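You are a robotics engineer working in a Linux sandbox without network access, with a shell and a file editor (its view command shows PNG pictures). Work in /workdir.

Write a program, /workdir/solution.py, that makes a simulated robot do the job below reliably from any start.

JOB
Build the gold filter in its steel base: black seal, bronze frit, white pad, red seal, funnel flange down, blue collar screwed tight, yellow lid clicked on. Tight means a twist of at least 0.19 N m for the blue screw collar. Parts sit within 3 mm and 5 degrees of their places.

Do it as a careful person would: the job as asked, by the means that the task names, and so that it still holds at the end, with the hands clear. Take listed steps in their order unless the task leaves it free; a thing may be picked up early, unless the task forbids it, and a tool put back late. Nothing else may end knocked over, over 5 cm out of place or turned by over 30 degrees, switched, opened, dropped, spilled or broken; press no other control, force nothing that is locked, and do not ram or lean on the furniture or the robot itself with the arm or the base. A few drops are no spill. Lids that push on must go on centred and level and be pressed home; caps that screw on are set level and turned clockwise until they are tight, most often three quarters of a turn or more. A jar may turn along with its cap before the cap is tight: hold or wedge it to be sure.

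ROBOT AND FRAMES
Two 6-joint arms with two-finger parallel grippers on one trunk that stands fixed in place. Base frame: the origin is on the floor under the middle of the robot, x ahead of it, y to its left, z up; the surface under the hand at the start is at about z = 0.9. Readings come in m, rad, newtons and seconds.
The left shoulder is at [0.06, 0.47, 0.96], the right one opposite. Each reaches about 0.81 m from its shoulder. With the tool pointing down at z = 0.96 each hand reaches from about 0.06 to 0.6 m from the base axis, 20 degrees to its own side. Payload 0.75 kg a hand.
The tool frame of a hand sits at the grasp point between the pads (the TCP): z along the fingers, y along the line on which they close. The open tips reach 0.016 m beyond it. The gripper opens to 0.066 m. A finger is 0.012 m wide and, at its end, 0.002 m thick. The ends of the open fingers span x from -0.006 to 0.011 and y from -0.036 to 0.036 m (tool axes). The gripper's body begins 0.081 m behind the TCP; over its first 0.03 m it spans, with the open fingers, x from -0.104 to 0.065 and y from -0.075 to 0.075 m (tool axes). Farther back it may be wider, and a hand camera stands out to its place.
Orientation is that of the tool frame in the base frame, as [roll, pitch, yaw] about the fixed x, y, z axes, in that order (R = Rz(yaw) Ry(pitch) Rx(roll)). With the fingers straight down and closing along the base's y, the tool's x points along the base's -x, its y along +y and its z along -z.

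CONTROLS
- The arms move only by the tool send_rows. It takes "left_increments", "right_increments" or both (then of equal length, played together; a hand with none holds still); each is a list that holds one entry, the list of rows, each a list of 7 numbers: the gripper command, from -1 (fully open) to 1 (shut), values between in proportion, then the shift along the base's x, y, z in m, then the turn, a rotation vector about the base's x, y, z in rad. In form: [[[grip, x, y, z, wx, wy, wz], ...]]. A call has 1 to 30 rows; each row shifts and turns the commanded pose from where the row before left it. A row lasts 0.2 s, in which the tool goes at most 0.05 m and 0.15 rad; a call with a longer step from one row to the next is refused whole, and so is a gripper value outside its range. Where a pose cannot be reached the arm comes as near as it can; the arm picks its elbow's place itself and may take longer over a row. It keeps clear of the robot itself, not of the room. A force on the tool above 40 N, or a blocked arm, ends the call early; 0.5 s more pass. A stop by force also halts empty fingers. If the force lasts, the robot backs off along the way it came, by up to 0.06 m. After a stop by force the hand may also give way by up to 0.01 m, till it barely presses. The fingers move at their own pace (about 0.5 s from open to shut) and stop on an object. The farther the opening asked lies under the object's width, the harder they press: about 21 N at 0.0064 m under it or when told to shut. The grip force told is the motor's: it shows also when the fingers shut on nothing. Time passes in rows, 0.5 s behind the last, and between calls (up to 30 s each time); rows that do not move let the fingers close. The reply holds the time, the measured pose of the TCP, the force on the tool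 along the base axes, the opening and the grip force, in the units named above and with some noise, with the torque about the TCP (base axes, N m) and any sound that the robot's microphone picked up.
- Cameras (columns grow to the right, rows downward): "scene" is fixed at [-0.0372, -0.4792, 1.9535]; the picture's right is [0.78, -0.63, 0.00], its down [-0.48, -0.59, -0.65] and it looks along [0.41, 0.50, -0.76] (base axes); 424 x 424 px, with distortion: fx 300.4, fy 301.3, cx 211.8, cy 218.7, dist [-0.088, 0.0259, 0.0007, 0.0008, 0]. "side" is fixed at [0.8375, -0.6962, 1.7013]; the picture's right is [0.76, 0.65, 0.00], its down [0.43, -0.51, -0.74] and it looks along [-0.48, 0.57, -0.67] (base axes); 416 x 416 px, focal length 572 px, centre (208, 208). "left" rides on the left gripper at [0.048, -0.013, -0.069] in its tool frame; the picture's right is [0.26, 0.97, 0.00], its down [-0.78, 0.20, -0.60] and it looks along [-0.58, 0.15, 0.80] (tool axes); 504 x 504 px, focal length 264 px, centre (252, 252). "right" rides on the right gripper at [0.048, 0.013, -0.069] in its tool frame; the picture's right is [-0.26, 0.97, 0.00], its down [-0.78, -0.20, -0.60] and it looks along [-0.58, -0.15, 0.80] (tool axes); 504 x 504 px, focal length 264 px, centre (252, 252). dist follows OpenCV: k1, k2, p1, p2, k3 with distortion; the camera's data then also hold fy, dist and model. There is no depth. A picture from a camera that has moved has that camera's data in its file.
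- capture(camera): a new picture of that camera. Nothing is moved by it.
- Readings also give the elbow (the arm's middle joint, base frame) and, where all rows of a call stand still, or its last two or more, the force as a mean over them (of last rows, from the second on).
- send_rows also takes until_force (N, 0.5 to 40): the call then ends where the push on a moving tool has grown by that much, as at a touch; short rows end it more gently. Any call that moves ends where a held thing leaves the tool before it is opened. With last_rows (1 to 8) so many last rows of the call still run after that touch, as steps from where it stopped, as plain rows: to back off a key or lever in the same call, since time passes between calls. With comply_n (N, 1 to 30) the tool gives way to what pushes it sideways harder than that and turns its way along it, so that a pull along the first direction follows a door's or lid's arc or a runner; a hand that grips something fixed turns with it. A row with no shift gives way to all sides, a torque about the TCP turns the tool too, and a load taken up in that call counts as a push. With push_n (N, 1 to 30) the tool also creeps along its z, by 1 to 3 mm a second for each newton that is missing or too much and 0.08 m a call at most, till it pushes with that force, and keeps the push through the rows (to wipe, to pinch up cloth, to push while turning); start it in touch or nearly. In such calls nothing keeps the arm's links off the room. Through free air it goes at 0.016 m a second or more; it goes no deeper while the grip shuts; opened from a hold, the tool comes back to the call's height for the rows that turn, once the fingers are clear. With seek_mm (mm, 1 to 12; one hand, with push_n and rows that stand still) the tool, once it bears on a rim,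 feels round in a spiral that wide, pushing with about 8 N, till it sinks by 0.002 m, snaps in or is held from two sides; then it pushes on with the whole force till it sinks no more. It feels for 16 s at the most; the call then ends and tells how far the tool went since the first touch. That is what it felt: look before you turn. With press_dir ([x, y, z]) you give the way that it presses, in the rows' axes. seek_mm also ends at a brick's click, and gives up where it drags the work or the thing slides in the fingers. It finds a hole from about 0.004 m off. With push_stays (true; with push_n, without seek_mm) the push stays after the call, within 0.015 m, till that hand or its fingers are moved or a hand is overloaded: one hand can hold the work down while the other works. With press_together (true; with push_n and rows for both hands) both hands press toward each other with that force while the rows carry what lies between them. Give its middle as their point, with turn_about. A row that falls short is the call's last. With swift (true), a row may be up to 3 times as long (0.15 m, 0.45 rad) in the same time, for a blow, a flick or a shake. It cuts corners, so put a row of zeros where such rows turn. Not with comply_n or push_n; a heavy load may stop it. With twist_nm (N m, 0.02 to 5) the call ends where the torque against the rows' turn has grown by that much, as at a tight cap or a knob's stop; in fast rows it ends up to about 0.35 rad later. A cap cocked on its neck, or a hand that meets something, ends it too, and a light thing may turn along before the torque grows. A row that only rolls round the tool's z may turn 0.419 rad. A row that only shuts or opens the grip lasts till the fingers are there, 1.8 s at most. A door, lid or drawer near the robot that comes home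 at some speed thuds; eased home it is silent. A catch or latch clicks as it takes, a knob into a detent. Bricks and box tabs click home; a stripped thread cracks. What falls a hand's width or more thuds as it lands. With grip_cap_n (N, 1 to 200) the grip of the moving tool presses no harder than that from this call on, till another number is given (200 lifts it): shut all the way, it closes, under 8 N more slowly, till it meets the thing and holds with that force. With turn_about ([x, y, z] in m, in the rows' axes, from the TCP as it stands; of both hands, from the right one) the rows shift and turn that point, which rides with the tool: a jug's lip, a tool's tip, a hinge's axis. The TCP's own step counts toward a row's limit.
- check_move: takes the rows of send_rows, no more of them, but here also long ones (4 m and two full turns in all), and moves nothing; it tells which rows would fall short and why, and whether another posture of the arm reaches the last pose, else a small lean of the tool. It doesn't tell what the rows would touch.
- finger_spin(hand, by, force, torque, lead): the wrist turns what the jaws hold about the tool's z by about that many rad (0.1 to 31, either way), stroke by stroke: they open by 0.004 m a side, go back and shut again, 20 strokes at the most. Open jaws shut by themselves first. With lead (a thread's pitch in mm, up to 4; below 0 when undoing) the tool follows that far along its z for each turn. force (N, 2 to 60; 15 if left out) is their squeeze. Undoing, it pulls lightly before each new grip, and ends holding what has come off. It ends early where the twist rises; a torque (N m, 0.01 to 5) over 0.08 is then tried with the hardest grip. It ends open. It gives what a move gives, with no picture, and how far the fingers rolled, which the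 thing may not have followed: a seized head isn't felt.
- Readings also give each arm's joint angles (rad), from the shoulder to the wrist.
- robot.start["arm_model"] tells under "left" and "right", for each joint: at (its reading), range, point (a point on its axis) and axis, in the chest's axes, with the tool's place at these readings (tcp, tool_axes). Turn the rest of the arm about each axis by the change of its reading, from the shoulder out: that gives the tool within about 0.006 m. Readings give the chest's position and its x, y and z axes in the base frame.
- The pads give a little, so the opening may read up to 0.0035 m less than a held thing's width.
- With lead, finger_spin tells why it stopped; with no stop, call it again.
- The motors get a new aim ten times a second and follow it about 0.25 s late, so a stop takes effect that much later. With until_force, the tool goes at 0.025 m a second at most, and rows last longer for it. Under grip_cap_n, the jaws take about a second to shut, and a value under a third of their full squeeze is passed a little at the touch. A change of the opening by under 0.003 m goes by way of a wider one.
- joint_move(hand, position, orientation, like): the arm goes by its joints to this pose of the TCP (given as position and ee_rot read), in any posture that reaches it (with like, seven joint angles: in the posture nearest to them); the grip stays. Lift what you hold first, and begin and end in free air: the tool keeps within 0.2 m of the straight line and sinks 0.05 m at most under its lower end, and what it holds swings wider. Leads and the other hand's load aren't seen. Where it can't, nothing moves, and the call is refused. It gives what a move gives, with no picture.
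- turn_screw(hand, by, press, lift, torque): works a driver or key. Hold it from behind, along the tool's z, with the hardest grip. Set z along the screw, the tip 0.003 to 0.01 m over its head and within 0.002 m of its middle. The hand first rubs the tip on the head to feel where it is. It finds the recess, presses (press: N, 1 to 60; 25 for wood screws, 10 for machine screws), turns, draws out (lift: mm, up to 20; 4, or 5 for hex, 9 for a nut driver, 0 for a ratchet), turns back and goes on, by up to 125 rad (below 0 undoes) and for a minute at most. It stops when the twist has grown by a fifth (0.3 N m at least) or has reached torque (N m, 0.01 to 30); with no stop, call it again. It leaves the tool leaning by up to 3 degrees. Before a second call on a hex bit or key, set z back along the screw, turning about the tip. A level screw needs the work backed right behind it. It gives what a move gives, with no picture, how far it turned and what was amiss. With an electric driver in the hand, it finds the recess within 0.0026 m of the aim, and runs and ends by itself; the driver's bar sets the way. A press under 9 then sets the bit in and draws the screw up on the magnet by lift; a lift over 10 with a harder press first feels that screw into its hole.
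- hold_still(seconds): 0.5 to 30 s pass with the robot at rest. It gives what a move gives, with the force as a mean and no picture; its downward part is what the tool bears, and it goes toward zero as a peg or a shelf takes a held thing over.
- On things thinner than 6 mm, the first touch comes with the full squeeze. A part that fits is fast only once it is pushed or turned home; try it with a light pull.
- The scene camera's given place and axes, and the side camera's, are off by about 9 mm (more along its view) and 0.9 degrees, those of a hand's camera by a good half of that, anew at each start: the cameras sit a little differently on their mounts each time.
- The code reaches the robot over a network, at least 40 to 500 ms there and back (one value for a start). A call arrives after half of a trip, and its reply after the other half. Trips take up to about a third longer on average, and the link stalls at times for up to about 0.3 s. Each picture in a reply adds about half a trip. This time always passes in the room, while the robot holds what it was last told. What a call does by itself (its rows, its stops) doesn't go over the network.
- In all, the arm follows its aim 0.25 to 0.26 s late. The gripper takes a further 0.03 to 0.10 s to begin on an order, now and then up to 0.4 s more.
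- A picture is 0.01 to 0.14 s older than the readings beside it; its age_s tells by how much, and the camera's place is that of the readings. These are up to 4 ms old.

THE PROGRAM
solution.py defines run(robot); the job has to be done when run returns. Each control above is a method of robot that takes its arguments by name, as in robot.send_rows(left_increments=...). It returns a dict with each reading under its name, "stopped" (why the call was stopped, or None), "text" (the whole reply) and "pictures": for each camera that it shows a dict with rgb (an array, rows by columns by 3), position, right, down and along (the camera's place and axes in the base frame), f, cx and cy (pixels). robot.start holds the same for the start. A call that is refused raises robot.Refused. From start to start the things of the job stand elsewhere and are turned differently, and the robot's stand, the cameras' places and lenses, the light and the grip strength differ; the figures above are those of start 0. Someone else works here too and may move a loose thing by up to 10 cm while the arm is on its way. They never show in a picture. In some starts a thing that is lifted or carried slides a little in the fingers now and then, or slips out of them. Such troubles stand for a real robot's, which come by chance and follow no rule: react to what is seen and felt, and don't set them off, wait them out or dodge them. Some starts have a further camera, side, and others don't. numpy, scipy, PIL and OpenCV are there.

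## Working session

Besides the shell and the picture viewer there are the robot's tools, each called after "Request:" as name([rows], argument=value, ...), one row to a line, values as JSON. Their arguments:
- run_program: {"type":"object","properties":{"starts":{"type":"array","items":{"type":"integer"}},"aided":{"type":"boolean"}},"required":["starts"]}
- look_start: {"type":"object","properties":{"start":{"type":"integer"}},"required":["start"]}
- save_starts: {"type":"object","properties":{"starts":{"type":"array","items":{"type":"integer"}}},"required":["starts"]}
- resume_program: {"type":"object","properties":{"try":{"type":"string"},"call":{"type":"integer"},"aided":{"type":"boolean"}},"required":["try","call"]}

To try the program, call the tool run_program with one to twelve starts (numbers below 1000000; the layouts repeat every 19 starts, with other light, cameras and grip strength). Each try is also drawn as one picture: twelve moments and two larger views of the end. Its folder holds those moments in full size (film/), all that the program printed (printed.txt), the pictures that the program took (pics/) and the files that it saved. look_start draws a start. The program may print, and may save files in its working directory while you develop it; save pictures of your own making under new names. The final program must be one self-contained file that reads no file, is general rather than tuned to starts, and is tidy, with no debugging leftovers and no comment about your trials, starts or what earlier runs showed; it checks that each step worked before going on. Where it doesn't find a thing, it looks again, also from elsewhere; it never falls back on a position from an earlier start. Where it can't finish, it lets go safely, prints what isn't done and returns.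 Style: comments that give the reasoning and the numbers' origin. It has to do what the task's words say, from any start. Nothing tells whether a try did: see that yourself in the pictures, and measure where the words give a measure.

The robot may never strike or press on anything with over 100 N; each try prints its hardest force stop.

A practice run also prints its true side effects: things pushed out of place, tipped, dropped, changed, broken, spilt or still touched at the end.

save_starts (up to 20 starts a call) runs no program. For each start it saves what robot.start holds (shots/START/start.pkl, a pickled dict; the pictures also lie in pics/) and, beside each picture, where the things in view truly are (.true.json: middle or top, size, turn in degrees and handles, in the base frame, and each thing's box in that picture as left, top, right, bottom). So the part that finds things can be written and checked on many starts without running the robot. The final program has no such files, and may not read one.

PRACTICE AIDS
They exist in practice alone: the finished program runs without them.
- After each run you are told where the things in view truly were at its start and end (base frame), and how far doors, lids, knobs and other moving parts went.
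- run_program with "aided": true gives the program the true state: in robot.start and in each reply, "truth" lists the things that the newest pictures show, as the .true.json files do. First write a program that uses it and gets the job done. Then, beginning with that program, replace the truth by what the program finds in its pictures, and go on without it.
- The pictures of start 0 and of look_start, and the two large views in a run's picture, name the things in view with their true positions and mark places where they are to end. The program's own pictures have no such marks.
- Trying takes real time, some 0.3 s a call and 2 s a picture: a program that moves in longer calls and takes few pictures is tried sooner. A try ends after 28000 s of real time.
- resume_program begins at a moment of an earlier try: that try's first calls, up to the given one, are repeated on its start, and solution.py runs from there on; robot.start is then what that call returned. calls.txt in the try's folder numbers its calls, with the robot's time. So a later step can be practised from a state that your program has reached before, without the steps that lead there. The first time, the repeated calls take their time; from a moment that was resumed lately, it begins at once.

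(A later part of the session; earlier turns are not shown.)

```bash
cd /workdir && cat src/d_arm.py src/e_world.py
```

```text
# ---------------------------------------------------------------- the arms

JOINTS = [0, 1, 3, 4, 5, 6]      # the readings list seven angles; the third is a placeholder
ELBOW, ROLL = 2, 5
# Friction lets a joint rest this far (rad) behind its command; measured by reversing each joint.
PLAY = np.array([1.5, 11, 6, 1.5, 1.5, 2]) * 1e-3
SINKING = np.array([0, 1, 1, 0, 0, 0])       # the way in which the joints lag while the hand presses down
FULL_OPENING = 0.066
OPEN, SHUT = -1.0, 1.0


def grip_for(opening):
    return float(np.clip(1 - 2 * opening / FULL_OPENING, OPEN, SHUT))


def pushing(force):
    return {"push_n": force, "press_dir": [0, 0, -1]}


def camera_axes(data):
    return Rotation.from_matrix(np.column_stack([data["right"], data["down"], data["along"]])).as_matrix()


class Arm:
    """One arm. Poses are true ones as far as they are known: of the readings plus their estimated errors."""

    def __init__(self, robot, side):
        self.robot, self.side = robot, side
        start = robot.start
        model = start["arm_model"][side]
        chest, turned = np.array(start["chest position"]), np.array(start["chest axes"]).T
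        self.at = np.array(model["at"])[JOINTS]
        self.axis = unit(np.array(model["axis"])[JOINTS] @ turned.T)
        self.point = np.array(model["point"])[JOINTS] @ turned.T + chest
        self.tcp = turned @ model["tcp"] + chest
        self.tool = Rotation.from_matrix(turned @ np.array(model["tool_axes"]).T).as_matrix()
        self.limits = np.array(model["range"])[JOINTS]
        self.shoulder = self.point[1]
        self.wrist = (self.point[4] - self.tcp) @ self.tool
        self.span = np.linalg.norm(self.point[ELBOW] - self.shoulder) + np.linalg.norm(self.point[4] - self.point[ELBOW])
        self.offset = np.zeros(6)        # the readings' lasting error
        self.flex = np.zeros(6)          # and the part of it that changes with the posture
        self.grip = OPEN
        self.width = None                # of the part in the fingers
        self.bench = None                # the bench's colour in this hand's camera
        self.heard = []
        self.bumps = []                  # poses at which the hand has met something unforeseen
        self.read(start)
        self.command = self.last_seen_from = self.joints
        self.mount = self.given_mount = self.mount_in(start["pictures"][side])

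    def read(self, reply):
        self.reply = reply
        self.joints = np.array(reply[self.side + "_joint angles"])[JOINTS]
        self.match(np.array(reply[self.side + "_position"]),
                   Rotation.from_euler("xyz", reply[self.side + "_ee_rot"]).as_matrix())
        self.opening = reply[self.side + "_gripper_width"]
        self.heard += [line for line in reply["text"].splitlines() if line.startswith("heard")]

    def match(self, place, axes):
        """Brings the angles in line with a pose of the tool, which is told with more digits than they are."""
        at, turned, spins, pivots = self.forward(self.joints)
        lever = 0.1                      # a radian counts as much as this many metres
        J = np.hstack([np.cross(spins, at - pivots), lever * spins]).T
        miss = np.r_[place - at, lever * rotvec(axes @ turned.T)]
        self.joints = self.joints + np.linalg.solve(J.T @ J + 0.02 ** 2 * np.eye(6), J.T @ miss)

    def mount_in(self, data):
        """The camera's place and axes in the tool frame, going by a picture's data and the present readings."""
        place, axes = self.forward(self.joints)[:2]
        return (data["position"] - place) @ axes, axes.T @ camera_axes(data)

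    def forward(self, joints):
        """Place and axes of the tool at these angles, with each joint's axis and a point on it."""
        R, t = np.eye(3), np.zeros(3)
        axes, points = [], []
        for axis, point, turn in zip(self.axis, self.point, joints - self.at):
            axes.append(R @ axis)
            points.append(R @ point + t)
            step = rot(axis * turn)
            t = t + R @ (point - step @ point)
            R = R @ step
        return R @ self.tcp + t, R @ self.tool, np.array(axes), np.array(points)

    def true(self, joints=None):
        return self.forward((self.joints if joints is None else joints) + self.offset + self.flex)

    def pose(self, point=(0, 0, 0)):
        """Where a point of the tool frame is now, and the tool's axes."""
        place, axes = self.true()[:2]
        return place + axes @ point, axes

    def solve(self, place, axes, point=(0, 0, 0), near=None):
        """The readings at which a point of the tool frame has this pose; None if it is out of reach."""
        if np.linalg.norm(place + axes @ (self.wrist - point) - self.shoulder) > self.span - 1 * MM:
            return None
        joints = (self.joints if near is None else near).copy()
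        for _ in range(50):
            at, turned, spins, pivots = self.true(joints)
            at = at + turned @ point
            miss = np.r_[place - at, rotvec(axes @ turned.T)]
            if abs(miss).max() < 1e-5:
                inside = (joints > self.limits[:, 0] + 0.05) & (joints < self.limits[:, 1] - 0.05)
                return joints if inside.all() else None
            J = np.hstack([np.cross(spins, at - pivots), spins]).T
            step = np.linalg.solve(J.T @ J + 1e-6 * np.eye(6), J.T @ miss)
            joints += step * min(1, 0.3 / abs(step).max())
            joints[ELBOW] = max(joints[ELBOW], 0.05)
        return None

    def heading(self, place):
        return float(np.arctan2(*(place - self.shoulder)[1::-1]))

    def posture(self, place, axes):
        """Angles to start solving from: the arm turned to the place, elbow up, wrist down."""
        heading = self.heading(place)
        facing = np.arctan2(axes[1, 1], axes[0, 1]) - np.pi / 2
        return np.array([heading, 0.5, 1.0, 0, 1.2, (heading - facing + np.pi) % (2 * np.pi) - np.pi])

    def rows(self, commands):
        """The rows that lead through these commanded angles."""
        poses = [self.forward(command)[:2] for command in commands]
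        return [[self.grip, *(b[0] - a[0]), *rotvec(b[1] @ a[1].T)] for a, b in zip(poses, poses[1:])]

    def send(self, rows, **options):
        """Plays these rows. Returns whether they ran to their end; a stop that was not asked for is a setback."""
        try:
            self.read(self.robot.send_rows(**{self.side + "_increments": [np.array(rows, float).tolist()]}, **options))
        except self.robot.Refused as refusal:
            raise Setback(refusal) from None
        stopped = self.reply["stopped"]
        if stopped or "push_n" in options:
            self.command = self.joints + SINKING * PLAY
        if self.width is not None and not self.holds(self.width):
            self.width = None
            raise Setback("it slipped out of the fingers")
        if stopped and not {"twist_nm", "seek_mm"} & set(options):
            self.bumps.append(self.pose())
            raise Setback(stopped)
        return not stopped

    def holds(self, width):
        # The pads give by up to 3.5 mm.
        return -5 * MM < self.opening - width < 2.5 * MM

    def follow(self, path, **options):
        """Goes through these joint readings, a row each. Returns whether it got to their end.

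        A joint that turns back stands still until its command has crossed its play, which would
        bend the path by up to 15 mm. So the play is taken up first, and wherever a joint turns back.
        """
        for first in range(0, len(path), 26):
            before = self.joints
            lag = np.clip((self.command - before) / PLAY, -1, 1)
            commands = [before + lag * PLAY]
            last = before if first == 0 else path[first - 1]
            for k, joints in enumerate(path[first:first + 26]):
                lag = np.where(abs(joints - last) > 3e-4, np.sign(joints - last), lag)
                if k == 0:
                    commands.append(before + lag * PLAY)
                commands.append(joints + lag * PLAY)
                last = joints
            self.command = commands[-1]
            if abs(last - before).max() < 0.03 and not options:
                # The controller overlooks very small steps; a brief roll of the wrist makes it solve anew.
                commands += [self.command + np.eye(6)[ROLL] * turn for turn in (0.04, -0.04, 0)]
            if not self.send(self.rows(commands), **options):
                return False
        return True

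    def line(self, place, axes, point=(0, 0, 0), pace=0.03, start=None):
        """Joint readings along the straight way to a pose, with at most the pace (m) to a row."""
        joints = self.joints if start is None else start
        here, turned = self.true(joints)[:2]
        here = here + turned @ point
        turn = rotvec(axes @ turned.T)
        count = int(max(np.linalg.norm(place - here) / pace, np.linalg.norm(turn) / min(0.11, 8 * pace))) + 1
        path = []
        for share in np.arange(1, count + 1) / count:
            joints = self.solve(here + share * (place - here), rot(share * turn) @ turned, point, joints)
            if joints is None:
                raise Setback(f"the {self.side} arm does not reach {np.round(place, 3)}")
            path.append(joints)
        return path

    def go(self, place, axes, point=(0, 0, 0), pace=0.03, **options):
        return self.follow(self.line(place, axes, point, pace), **options)

    def shift(self, by, pace=0.02, **options):
        place, axes = self.pose()
        return self.go(place + by, axes, pace=pace, **options)

    def settle(self, place, axes, point, sideways, upright):
        """Corrects by the readings till the point is within these distances of the place.

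        The big joints move in jerks of a millimetre or two at the hand, the wrist's in a third of that.
        So once the height is right, the wrist alone mends the rest, for a fraction of a degree of tilt.
        """
        for _ in range(6):
            at, turned, spins, pivots = self.true()
            # In free air the joints' friction reads as 0.2 N m at the most.
            if np.linalg.norm(self.reply[self.side + "_moment"]) > 0.55:
                self.bumps.append((at, turned))
                raise Setback("the hand is up against something")
            at = at + turned @ point
            miss = place - at
            if abs(miss[2]) > upright or flat(miss) > 3.5 * MM or np.linalg.norm(rotvec(axes @ turned.T)) > 2 * DEG:
                self.go(place, axes, point, pace=0.01)
            elif flat(miss) > sideways:
                J = np.cross(spins, at - pivots).T[:2]
                ease = np.array([0.02, 0, 0, 1, 1, 0])
                self.follow([self.joints + 0.8 * ease * (J.T @ np.linalg.solve(J * ease @ J.T, miss[:2]))])
            else:
                return

    def press(self, force, rows=8, **options):
        """Lets the tool sink until it presses down with this force."""
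        self.send([[self.grip, 0, 0, 0, 0, 0, 0]] * rows, **pushing(force), **options)

    def set_grip(self, grip, **options):
        self.grip, self.width = grip, None
        self.send([[grip, 0, 0, 0, 0, 0, 0]], **options)

    def capture(self, at_rest=False):
        """A picture. The joints creep on after a move, so their readings are renewed from the camera's place."""
        if at_rest:
            self.read(self.robot.hold_still(seconds=1.5))
        data = self.robot.capture(camera=self.side)["pictures"][self.side]
        if at_rest:
            self.given_mount = self.mount_in(data)
        axes = camera_axes(data) @ self.given_mount[1].T
        self.match(data["position"] - axes @ self.given_mount[0], axes)
        return Picture(data, self.joints, self.opening)


# ---------------------------------------------------------------- what is where

OFFSET_SPREAD = 2.0 * DEG        # per joint: the hand is "2 to 6 degrees" from its reading
FLEX_SPREAD = 0.45 * DEG         # per joint: what is left when lasting offsets are fitted over many postures
TICK_SPREAD = 0.0005             # rad: the encoders count in steps of 0.0015
FIT_FLOOR = np.diag(np.repeat([0.15 * MM, 0.15 * DEG], [3, 2]) ** 2)     # no single fit is trusted more


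class Thing:
    """A part: the middle of its underside and its axes, in the frame of its holder (a hand, the base, or none)."""

    def __init__(self, name, index):
        self.name, self.shape, self.index = name, SHAPES[name], index
        self.place, self.axes = np.zeros(3), np.eye(3)
        self.holder, self.known = None, False
        self.level = (BENCH + PEDESTAL * (name in DISCS), 0.5 * MM)      # where to look for it, and the doubt

    def lose(self):
        """Forgets the part's place. It may now lie on the bench or on something low."""
        self.holder, self.known = None, False
        self.level = (BENCH + PEDESTAL / 2 * (self.name in DISCS), 8 * MM)

    def pose(self, point=(0, 0, 0)):
        """Where a point of the part is in the robot's base frame, and the part's axes."""
        place = self.place + self.axes @ point
        if self.holder is None:
            return place, self.axes
        at, turned = self.holder.pose(place)
        return at, turned @ self.axes


class World:
    """A Kalman filter over both arms' joint errors and each part's place and tilt."""

    def __init__(self, arms):
        self.arms = arms
        self.offsets = {arm: 12 * k + np.arange(6) for k, arm in enumerate(arms)}
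        self.things = {name: Thing(name, 12 * len(arms) + 5 * k + np.arange(5)) for k, name in enumerate(SHAPES)}
        self.base = self.things["base"]
        spread = np.tile(np.repeat([OFFSET_SPREAD, FLEX_SPREAD], 6), len(arms))
        self.P = np.diag(np.r_[spread, np.zeros(5 * len(SHAPES))] ** 2)

    def put(self, thing, place, axes, sideways, upright, tilt, holder=None):
        """Starts a part's estimate afresh at this pose (base frame), with these doubts."""
        if holder is not None:
            at, turned = holder.pose()
            place, axes = (place - at) @ turned, turned.T @ axes
        thing.place, thing.axes, thing.holder, thing.known = np.array(place), np.array(axes), holder, True
        self.P[thing.index, :] = self.P[:, thing.index] = 0
        self.doubt(thing, sideways, upright, tilt)

    def doubt(self, thing, sideways, upright, tilt):
        self.P[thing.index, thing.index] += np.array([sideways, sideways, upright, tilt, tilt]) ** 2

    def prepare(self, arm, picture):
        """Lets the flex drift with the move since the arm's last picture, and places the camera."""
        moved = np.linalg.norm(picture.joints - arm.last_seen_from)
        arm.last_seen_from = picture.joints
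        kept = np.exp(-(moved / 0.8) ** 2)
        flex = self.offsets[arm] + 6
        arm.flex = arm.flex * kept
        self.P[flex, :] *= kept
        self.P[:, flex] *= kept
        self.P[flex, flex] += (1 - kept ** 2) * FLEX_SPREAD ** 2 + TICK_SPREAD ** 2
        mask_fingers(picture, arm.mount)
        self.aim(arm, picture)

    @staticmethod
    def aim(arm, picture):
        place, axes = arm.true(picture.joints)[:2]
        picture.eye, picture.axes = place + axes @ arm.mount[0], axes @ arm.mount[1]

    def laden(self, thing):
        """The part's shape, partly hidden by what sits on it."""
        shape = thing.shape.held if thing.holder in self.arms else thing.shape
        for other in self.things.values():
            if other.holder is thing:
                shape = shape.carrying(other.shape, other.place[2])
        return shape

    def others(self, thing):
        """The shapes and poses of the other parts that may hide it."""
        place = thing.pose()[0]
        near = [(other.shape, *other.pose()) for other in self.things.values() if other.known
                and thing not in (other, other.holder) and not (other.name in DISCS and other.holder is self.base)]
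        return [item for item in near if flat(item[1] - place) < 0.15]

    def sensitivity(self, arm, picture, thing):
        """How the part's pose, as this camera sees it, changes with the filter's state."""
        place, axes = thing.pose()

        def turning(spins, pivots):
            return np.hstack([np.cross(spins, place - pivots), spins @ axes[:, :2]]).T

        H = np.zeros((5, len(self.P)))
        H[:, thing.index] = np.eye(5)
        holder = thing.holder
        if holder is not None:
            H[:3, thing.index[:3]] = holder.pose()[1]
        if isinstance(holder, Thing):
            H[:3, holder.index[:3]] = np.eye(3)
            H[:, holder.index[3:]] = turning(holder.axes.T[:2], holder.place)
        if holder is not arm:
            H[:, self.offsets[arm]] = H[:, self.offsets[arm] + 6] = -turning(*arm.true(picture.joints)[2:])
        return H

    def measure(self, arm, picture, thing, tilts=((0, 0),), hint=None):
        """The best fit of a part near its expected pose, or near a hinted place. The filter is left as it is."""
        place, axes = thing.pose()
        H = self.sensitivity(arm, picture, thing)
        S = H @ self.P @ H.T + FIT_FLOOR
        sight = place - picture.eye
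        distance = np.linalg.norm(sight)
        sideways = np.eye(3) - np.outer(sight, sight) / distance ** 2
        across = 3 * np.sqrt(np.linalg.eigvalsh(sideways @ S[:3, :3] @ sideways)[-1]) * picture.f / distance
        along = 3 * np.sqrt(sight @ S[:3, :3] @ sight) / distance
        shape, others = self.laden(thing), self.others(thing) if hint is None else ()
        # Only the bench is a known background; a part in the hand or on the base may lie against anything.
        lenience = 0 if thing.holder is None else 0.5
        fits = []
        for tilt in tilts:
            best = hint if hint is not None else search(picture, shape, place, tilted(axes, tilt),
                                                        np.clip(across, 3, 45), min(along, 0.12 * distance), others)[1]
            start = np.r_[best - place, tilt + S[3:, :3] @ np.linalg.solve(S[:3, :3], best - place)]
            fits.append(Fit(picture, shape, place, axes, S, start, others, lenience))
        if hint is None and np.linalg.norm(best - place) > 1.5 * MM:
            fits.append(Fit(picture, shape, place, axes, S, np.zeros(5), others, lenience))
        fit = max(fits, key=lambda f: f.support - 0.01 * f.surprise)
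        fit.sensitivity, fit.expected = H, S
        return fit

    def accept(self, arm, picture, fit):
        gain = self.P @ fit.sensitivity.T @ np.linalg.inv(fit.expected)
        self.P -= gain @ (fit.expected - fit.covariance) @ gain.T
        self.P = (self.P + self.P.T) / 2
        step = gain @ fit.correction
        for each, index in self.offsets.items():
            each.offset, each.flex = each.offset + step[index], each.flex + step[index + 6]
        for thing in self.things.values():
            thing.place, thing.axes = thing.place + step[thing.index[:3]], tilted(thing.axes, step[thing.index[3:]])
        self.aim(arm, picture)

    def track(self, arm, picture, thing, in_view=0.35, support=0.6, **options):
        """Looks for a part where it is expected, and learns from it if it is there."""
        fit = self.measure(arm, picture, thing, **options)
        seen = fit.in_view > in_view and fit.support > support and fit.surprise < 6
        if seen:
            self.accept(arm, picture, fit)
        return seen

    def discover(self, arm, picture, thing):
        """Looks for a part all over the picture."""
        level, level_doubt = thing.level
        # The base's well or the collar's hole can pass for a part that has no colour of its own.
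        taken = [other for other in self.things.values() if other.known and other is not thing
                 and other.holder is None and thing.name not in COLOURFUL]
        for place in candidates(picture, self.laden(thing), level)[:4]:
            ray = place - picture.eye
            standing = picture.eye + ray * (level - picture.eye[2]) / ray[2]
            if any(flat(standing - other.place) < 0.8 * (thing.shape.radius + other.shape.radius) for other in taken):
                continue
            was_known = thing.known
            if not was_known:
                self.put(thing, standing, np.eye(3), 0.01, level_doubt, 0.2 * DEG)
            if self.track(arm, picture, thing, 0.7, hint=place):
                return True
            thing.known = was_known
        return False
```

```bash
cd /workdir && cat src/f_job.py
```

```text
# ---------------------------------------------------------------- finding, picking and carrying

RIM, WELL_FLOOR = 60 * MM, 44 * MM           # heights on the base
SEARCH_ORDER = COLOURFUL + ("black seal", "base", "white pad", "funnel")     # the surest first
VIEWING = BENCH + 0.21           # from this height a hand's camera takes in about 0.4 m of the bench
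# Further views, as (y, the hand's tilt in degrees): along the bench, and towards its back and its front.
VIEWS = [(0.02, 20), (0.2, 15), (-0.07, 20), (-0.26, 15), (-0.18, 28), (-0.34, 0), (-0.1, -5), (0.1, -5), (0.12, 28), (0.26, 5)]

# For each part: the height at which it is gripped, its width there, the point of the tool that goes there,
# and the squeeze (N). The discs are taken by the very tips, which cannot follow them into the well.
GRIPS = {name: (SHAPES[name].height / 2, 37 * MM, np.array([4.5, 0, 13]) * MM, 8) for name in DISCS}
GRIPS["funnel"] = (42 * MM, 40 * MM, np.array([3.5, 0, 10]) * MM, 20)
GRIPS["collar"] = (10 * MM, 57 * MM, np.array([3.5, 0, 11]) * MM, 20)
GRIPS["lid"] = (7 * MM, 47 * MM, np.array([3.5, 0, 12]) * MM, 20)


def block(x, y, z):
    """Points all over a box with these bounds (mm), at most 15 mm apart."""
    steps = [np.linspace(low, high, int((high - low) / 15) + 2) for low, high in (x, y, z)]
    return np.stack(np.meshgrid(*steps), -1).reshape(-1, 3) * MM


# Points to keep clear of things: the open fingers, their rail, the cameras' brackets across it, and the wrist.
HAND = np.vstack([finger_points(np.linspace(a, b, 8), side, FULL_OPENING)
                  for side in (1, -1) for a, b in ((TIP_OUTER, (26, 40, -55)), (TIP_FAR, (-30, 38, -62)))]
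                 + [block((-40, 35), (-75, 75), (-125, -81)), block((-104, 65), (-30, 30), (-125, -81)),
                    block((-45, 45), (-40, 40), (-190, -140))])


class Handler:
    """Finding, picking and carrying."""

    def __init__(self, robot):
        self.robot = robot
        self.right, self.left = Arm(robot, "right"), Arm(robot, "left")
        self.arms = [self.right, self.left]
        self.world = World(self.arms)
        self.things = self.world.things
        self.base = self.things["base"]
        self.arm = None                  # the one at work
        self.picture = None              # its latest
        self.source = None               # where the held part was taken from, and the hand's heading there
        self.tilt = None                 # the hand's tilt
        self.post = None                 # the corner of the hood that the hands must stay clear of

    # -- looking

    def look(self, *things, **options):
        """Takes a picture and tracks these parts in it. Returns which of them were seen."""
        self.picture = self.arm.capture()
        self.world.prepare(self.arm, self.picture)
        return [self.track(thing, **options) for thing in things]

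    def track(self, thing, **options):
        return self.world.track(self.arm, self.picture, thing, **options)

    def take_stock(self, picture):
        """Tracks or discovers every loose part in a view from above."""
        self.picture = picture
        self.world.prepare(self.arm, picture)
        for name in SEARCH_ORDER:
            thing = self.things[name]
            if thing.holder is None and not (thing.known and self.track(thing, in_view=0.7)):
                self.world.discover(self.arm, picture, thing)

    def view_from(self, y, tilt):
        self.call(self.left if y > 0 else self.right)
        self.rise()
        axes = tool_axes(0, tilt * DEG)
        self.arm.go(self.raised(np.array([0.33, y, VIEWING]), axes, 0, 0.25), axes)

    def survey(self):
        for y in (-0.16, 0.1):
            self.view_from(y, 10)
            arm = self.arm
            picture = arm.capture(at_rest=True)
            first = Picture(self.robot.start["pictures"][arm.side], arm.last_seen_from, picture.opening)
            arm.mount = fit_mount([picture, first], *arm.given_mount)
            self.take_stock(first)
            self.take_stock(picture)
            arm.bench = find_bench(picture)[0]
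        self.post = find_post(picture)
        self.sweep(list(self.things.values()), VIEWS)

    def sweep(self, wanted, views):
        """Looks over the bench from one place after another until these parts are found."""
        for view in views:
            if all(thing.known for thing in wanted):
                return
            self.view_from(*view)
            self.take_stock(self.arm.capture())
        missing = [thing.name for thing in wanted if not thing.known]
        if missing:
            raise Trouble("not found: " + ", ".join(missing))

    def find_again(self, thing):
        """Looks for a lost part near the hand first, then all over the bench."""
        y = np.clip(self.arm.pose()[0][1], -0.3, 0.25)
        self.sweep([thing], [(y, 10), (y, -8)] + sorted(VIEWS, key=lambda view: abs(view[0] - y)))

    # -- getting about

    def held(self):
        return next((thing for thing in self.things.values() if thing.holder is self.arm), None)

    def cruise(self):
        """The tool's height for crossing the bench: what hangs lowest stays 35 mm over the tallest part."""
        standing = [thing for thing in self.things.values() if thing.known and thing.holder not in self.arms]
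        tallest = max([BENCH + RIM] + [thing.pose()[0][2] + thing.shape.height for thing in standing])
        hang = self.arm.pose()[0][2] - self.held().pose()[0][2] if self.held() else 0
        return tallest + 0.035 + max(hang, 0.02)

    def park(self):
        place = np.array([0.24, 0.38 if self.arm is self.left else -0.38, BENCH + 0.24])
        self.rise()
        self.arm.go(place, tool_axes(self.arm.heading(place), 0))

    def call(self, arm):
        """One arm works at a time; the other waits at its side."""
        if self.arm is not arm:
            self.arm = self.left if arm is self.right else self.right
            self.park()
            self.arm = arm

    def raised(self, place, axes, height, bend=0.5):
        """The tool's place at this height over another, drawn in towards the shoulder till the elbow has this bend."""
        inward = unit((self.arm.shoulder - place) * (1, 1, 0))
        for back in np.arange(0, 0.2, 0.01):
            above = np.r_[place[:2], max(height, place[2])] + inward * back
            joints = self.arm.solve(above, axes, near=self.arm.posture(above, axes))
            if joints is not None and joints[ELBOW] > bend:
                return above
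        raise Trouble(f"the {self.arm.side} arm cannot get above {np.round(place, 3)}")

    def way_up(self):
        """The stops from here to the height for crossing, straight up at first."""
        (place, axes), cruise = self.arm.pose(), self.cruise()
        return [(self.raised(place, axes, height), axes) for height in (min(place[2] + 0.04, cruise), cruise)
                if place[2] < cruise - 0.01]

    def through(self, stops, pace=0.03):
        path = []
        for stop in stops:
            path += self.arm.line(*stop, pace=pace, start=path[-1] if path else None)
        self.arm.follow(path)

    def rise(self):
        self.through(self.way_up())

    def travel(self, place, axes, height):
        """Over everything to the given height above a pose of the tool."""
        goal = self.raised(place, axes, height)
        stops = [(goal, axes)]
        if flat(goal - self.arm.pose()[0]) > 0.03:
            stops = self.way_up() + [(self.raised(place, axes, self.cruise()), axes)] + stops
        self.through(stops)

    # -- planning a grip

    def assembly(self):
        return [thing for thing in self.things.values() if self.base in (thing, thing.holder)]

    def clearance(self, place, axes, but):
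        """How far the hand stays from the other parts and the hood's post at this pose."""
        points = place + HAND @ axes.T
        least = 1.0 if self.post is None else (self.post - points[:, :2]).max(1).min()
        for thing in self.things.values():
            if thing.known and thing not in but:
                at = thing.pose()[0]
                # The base's spout stands out to 72 mm, in a direction that is not tracked.
                for radius, top in ([(0.072, 0.018), (0.05, 0.028), (0.024, RIM)] if thing is self.base
                                    else [(thing.shape.radius, thing.shape.height)]):
                    beside, over = np.linalg.norm((points - at)[:, :2], axis=1) - radius, points[:, 2] - at[2] - top
                    least = min(least, np.maximum(beside, over).min())
        return least

    def strain(self, arm, places, axes, point, but):
        """What speaks against bringing a point of the tool to these places, which lie over one another."""
        postures = [arm.solve(place, axes, point, arm.posture(place, axes)) for place in places]
        bend = min(0 if joints is None else joints[ELBOW] for joints in postures)
        # An elbow bent by 0.55 rad has 2 cm of reach in hand; under 0.85 rad, fine moves grow coarse.
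        if bend < 0.55:
            return np.inf
        place = places[0] - axes @ point
        bumps = sum(flat(at - place) < 0.04 and angle(turned[:, 1], axes[:, 1]) < 25 * DEG for at, turned in arm.bumps)
        return 1.5 * max(0, 0.85 - bend) + 100 * max(0, 0.015 - self.clearance(place, axes, but)) + 2 * bumps

    def best_heading(self, arm, places, tilt, point, but):
        """(cost, heading) for bringing a point of the tool to these places."""
        best = (np.inf, None)
        for swerve in np.array([0, 15, -15, 30, -30, 50, -50, 75, -75]) * DEG:
            if abs(swerve) / 4 < best[0]:
                heading = arm.heading(places[0]) + swerve
                cost = abs(swerve) / 4 + self.strain(arm, places, tool_axes(heading, tilt), point, but)
                if cost < best[0]:
                    best = (cost, heading)
        return best

    def heading_at_base(self, arm, thing, tilt, heights):
        height, _, point, _ = GRIPS[thing.name]
        places = [self.base.pose((0, 0, z + height))[0] for z in heights]
        return self.best_heading(arm, places, tilt, point, self.assembly() + [thing])

    def plan(self, thing, heights):
        """Arm, tilt and heading to pick a part with, so that its underside can then be at these heights over the base.

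        The part has to stay level, so the tilt that the farther of the two places needs holds for both.
        """
        height, _, point, _ = GRIPS[thing.name]
        source = thing.pose((0, 0, height))[0]
        best = (np.inf, None)
        for arm in self.arms:
            for tilt in np.arange(0, 53, 4) * DEG:
                cost = tilt + 2 * tilt ** 2 + (arm is not self.arm) * 0.05
                if cost < best[0]:
                    cost += self.heading_at_base(arm, thing, tilt, heights)[0]
                if cost < best[0]:
                    extra, heading = self.best_heading(arm, [source, source + UP * 0.03], tilt, point, [thing])
                    if cost + extra < best[0]:
                        best = (cost + extra, (arm, tilt, heading))
        if best[1] is None:
            raise Trouble(f"neither arm reaches both the {thing.name} and the base")
        return best[1]

    # -- picking

    def pick(self, thing, heights):
        """Takes a part up, with a grip that can bring it to these heights over the base."""
        height, width, point, squeeze = GRIPS[thing.name]
        arm, self.tilt, heading = self.plan(thing, heights)
        axes = tool_axes(heading, self.tilt)
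        top = UP * (thing.shape.height - height)

        def target():
            if not self.look(thing)[0]:
                thing.lose()
                raise Setback("it is not where it was")
            return thing.pose((0, 0, height))[0]

        self.call(arm)
        arm.grip = OPEN
        place = thing.pose((0, 0, height))[0]
        self.travel(place - axes @ point, axes, place[2] + 0.08)
        self.world.doubt(thing, 1 * MM, 0.3 * MM, 0.2 * DEG)
        arm.go(target() + top + UP * 0.02, axes, point, pace=0.02)
        place = target()
        arm.settle(place + top + UP * 0.012, axes, point, 1.5 * MM, 5 * MM)
        arm.go(place, axes, point, pace=0.008)
        for _ in range(4):
            place = target()
            miss = place - arm.pose(point)[0]
            if flat(miss) < 1.2 * MM and abs(miss[2]) < (1.0 if thing.name in DISCS else 2.0) * MM:
                break
            arm.settle(place, axes, point, 1.0 * MM, 0.9 * MM)
        self.source = (thing.place, heading)
        arm.set_grip(SHUT, grip_cap_n=squeeze)
        if not arm.holds(width):
            thing.lose()
            raise Setback("the fingers missed it")
        arm.width = width
        # The fingers draw the part into their middle.
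        at, turned = arm.pose()
        drawn = turned[:, 1] * ((place - at) @ turned[:, 1])
        self.world.put(thing, thing.place - drawn, thing.axes, 1 * MM, 1 * MM, 3 * DEG, arm)
        arm.shift(UP * 0.025, pace=0.008)
        self.look()
        self.check_hold(thing)

    def check_hold(self, thing):
        """Finds the part in the fingers, in the latest picture. It may have slid or pivoted between the pads.

        A slide along the line of sight hardly spoils the old pose's fit, so both guesses are always tried.
        """
        world, view = self.world, (self.arm, self.picture)
        world.doubt(thing, 0.15 * MM, 0.15 * MM, 0.4 * DEG)
        stayed, sure = world.measure(*view, thing), world.P.copy()
        world.doubt(thing, 3 * MM, 3 * MM, 8 * DEG)
        pivot = thing.axes[1, :2]
        fit = world.measure(*view, thing, tilts=[pivot * turn * DEG for turn in (0, 8, -8, 16, -16)])
        slid = fit.support >= stayed.support and np.linalg.norm(fit.place - stayed.place) > 1.5 * MM
        if stayed.support > max(0.65, fit.support - 0.1) and stayed.surprise < 4 and not slid:
            fit, world.P = stayed, sure
        if fit.support < 0.6 or fit.in_view < 0.15:
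            raise Setback("it is not seen in the fingers")
        world.accept(*view, fit)

    def level_axes(self, thing, heading):
        """The tool's axes that set the held part's axis upright, along the base's."""
        axes = tool_axes(heading, self.tilt)
        return rot(swing(axes @ thing.axes[:, 2], self.base.axes[:, 2])) @ axes

    def put_back(self, thing):
        """Sets the held part down where it was taken from. It may have slid in the fingers, so this goes by touch."""
        place, heading = self.source
        axes = self.level_axes(thing, heading)
        self.travel(place - axes @ thing.place, axes, place[2] - (axes @ thing.place)[2] + 0.025)
        self.arm.settle(place + UP * 0.008, axes, thing.place, 1.5 * MM, 3 * MM)
        self.arm.press(2)
        self.arm.set_grip(OPEN)
```

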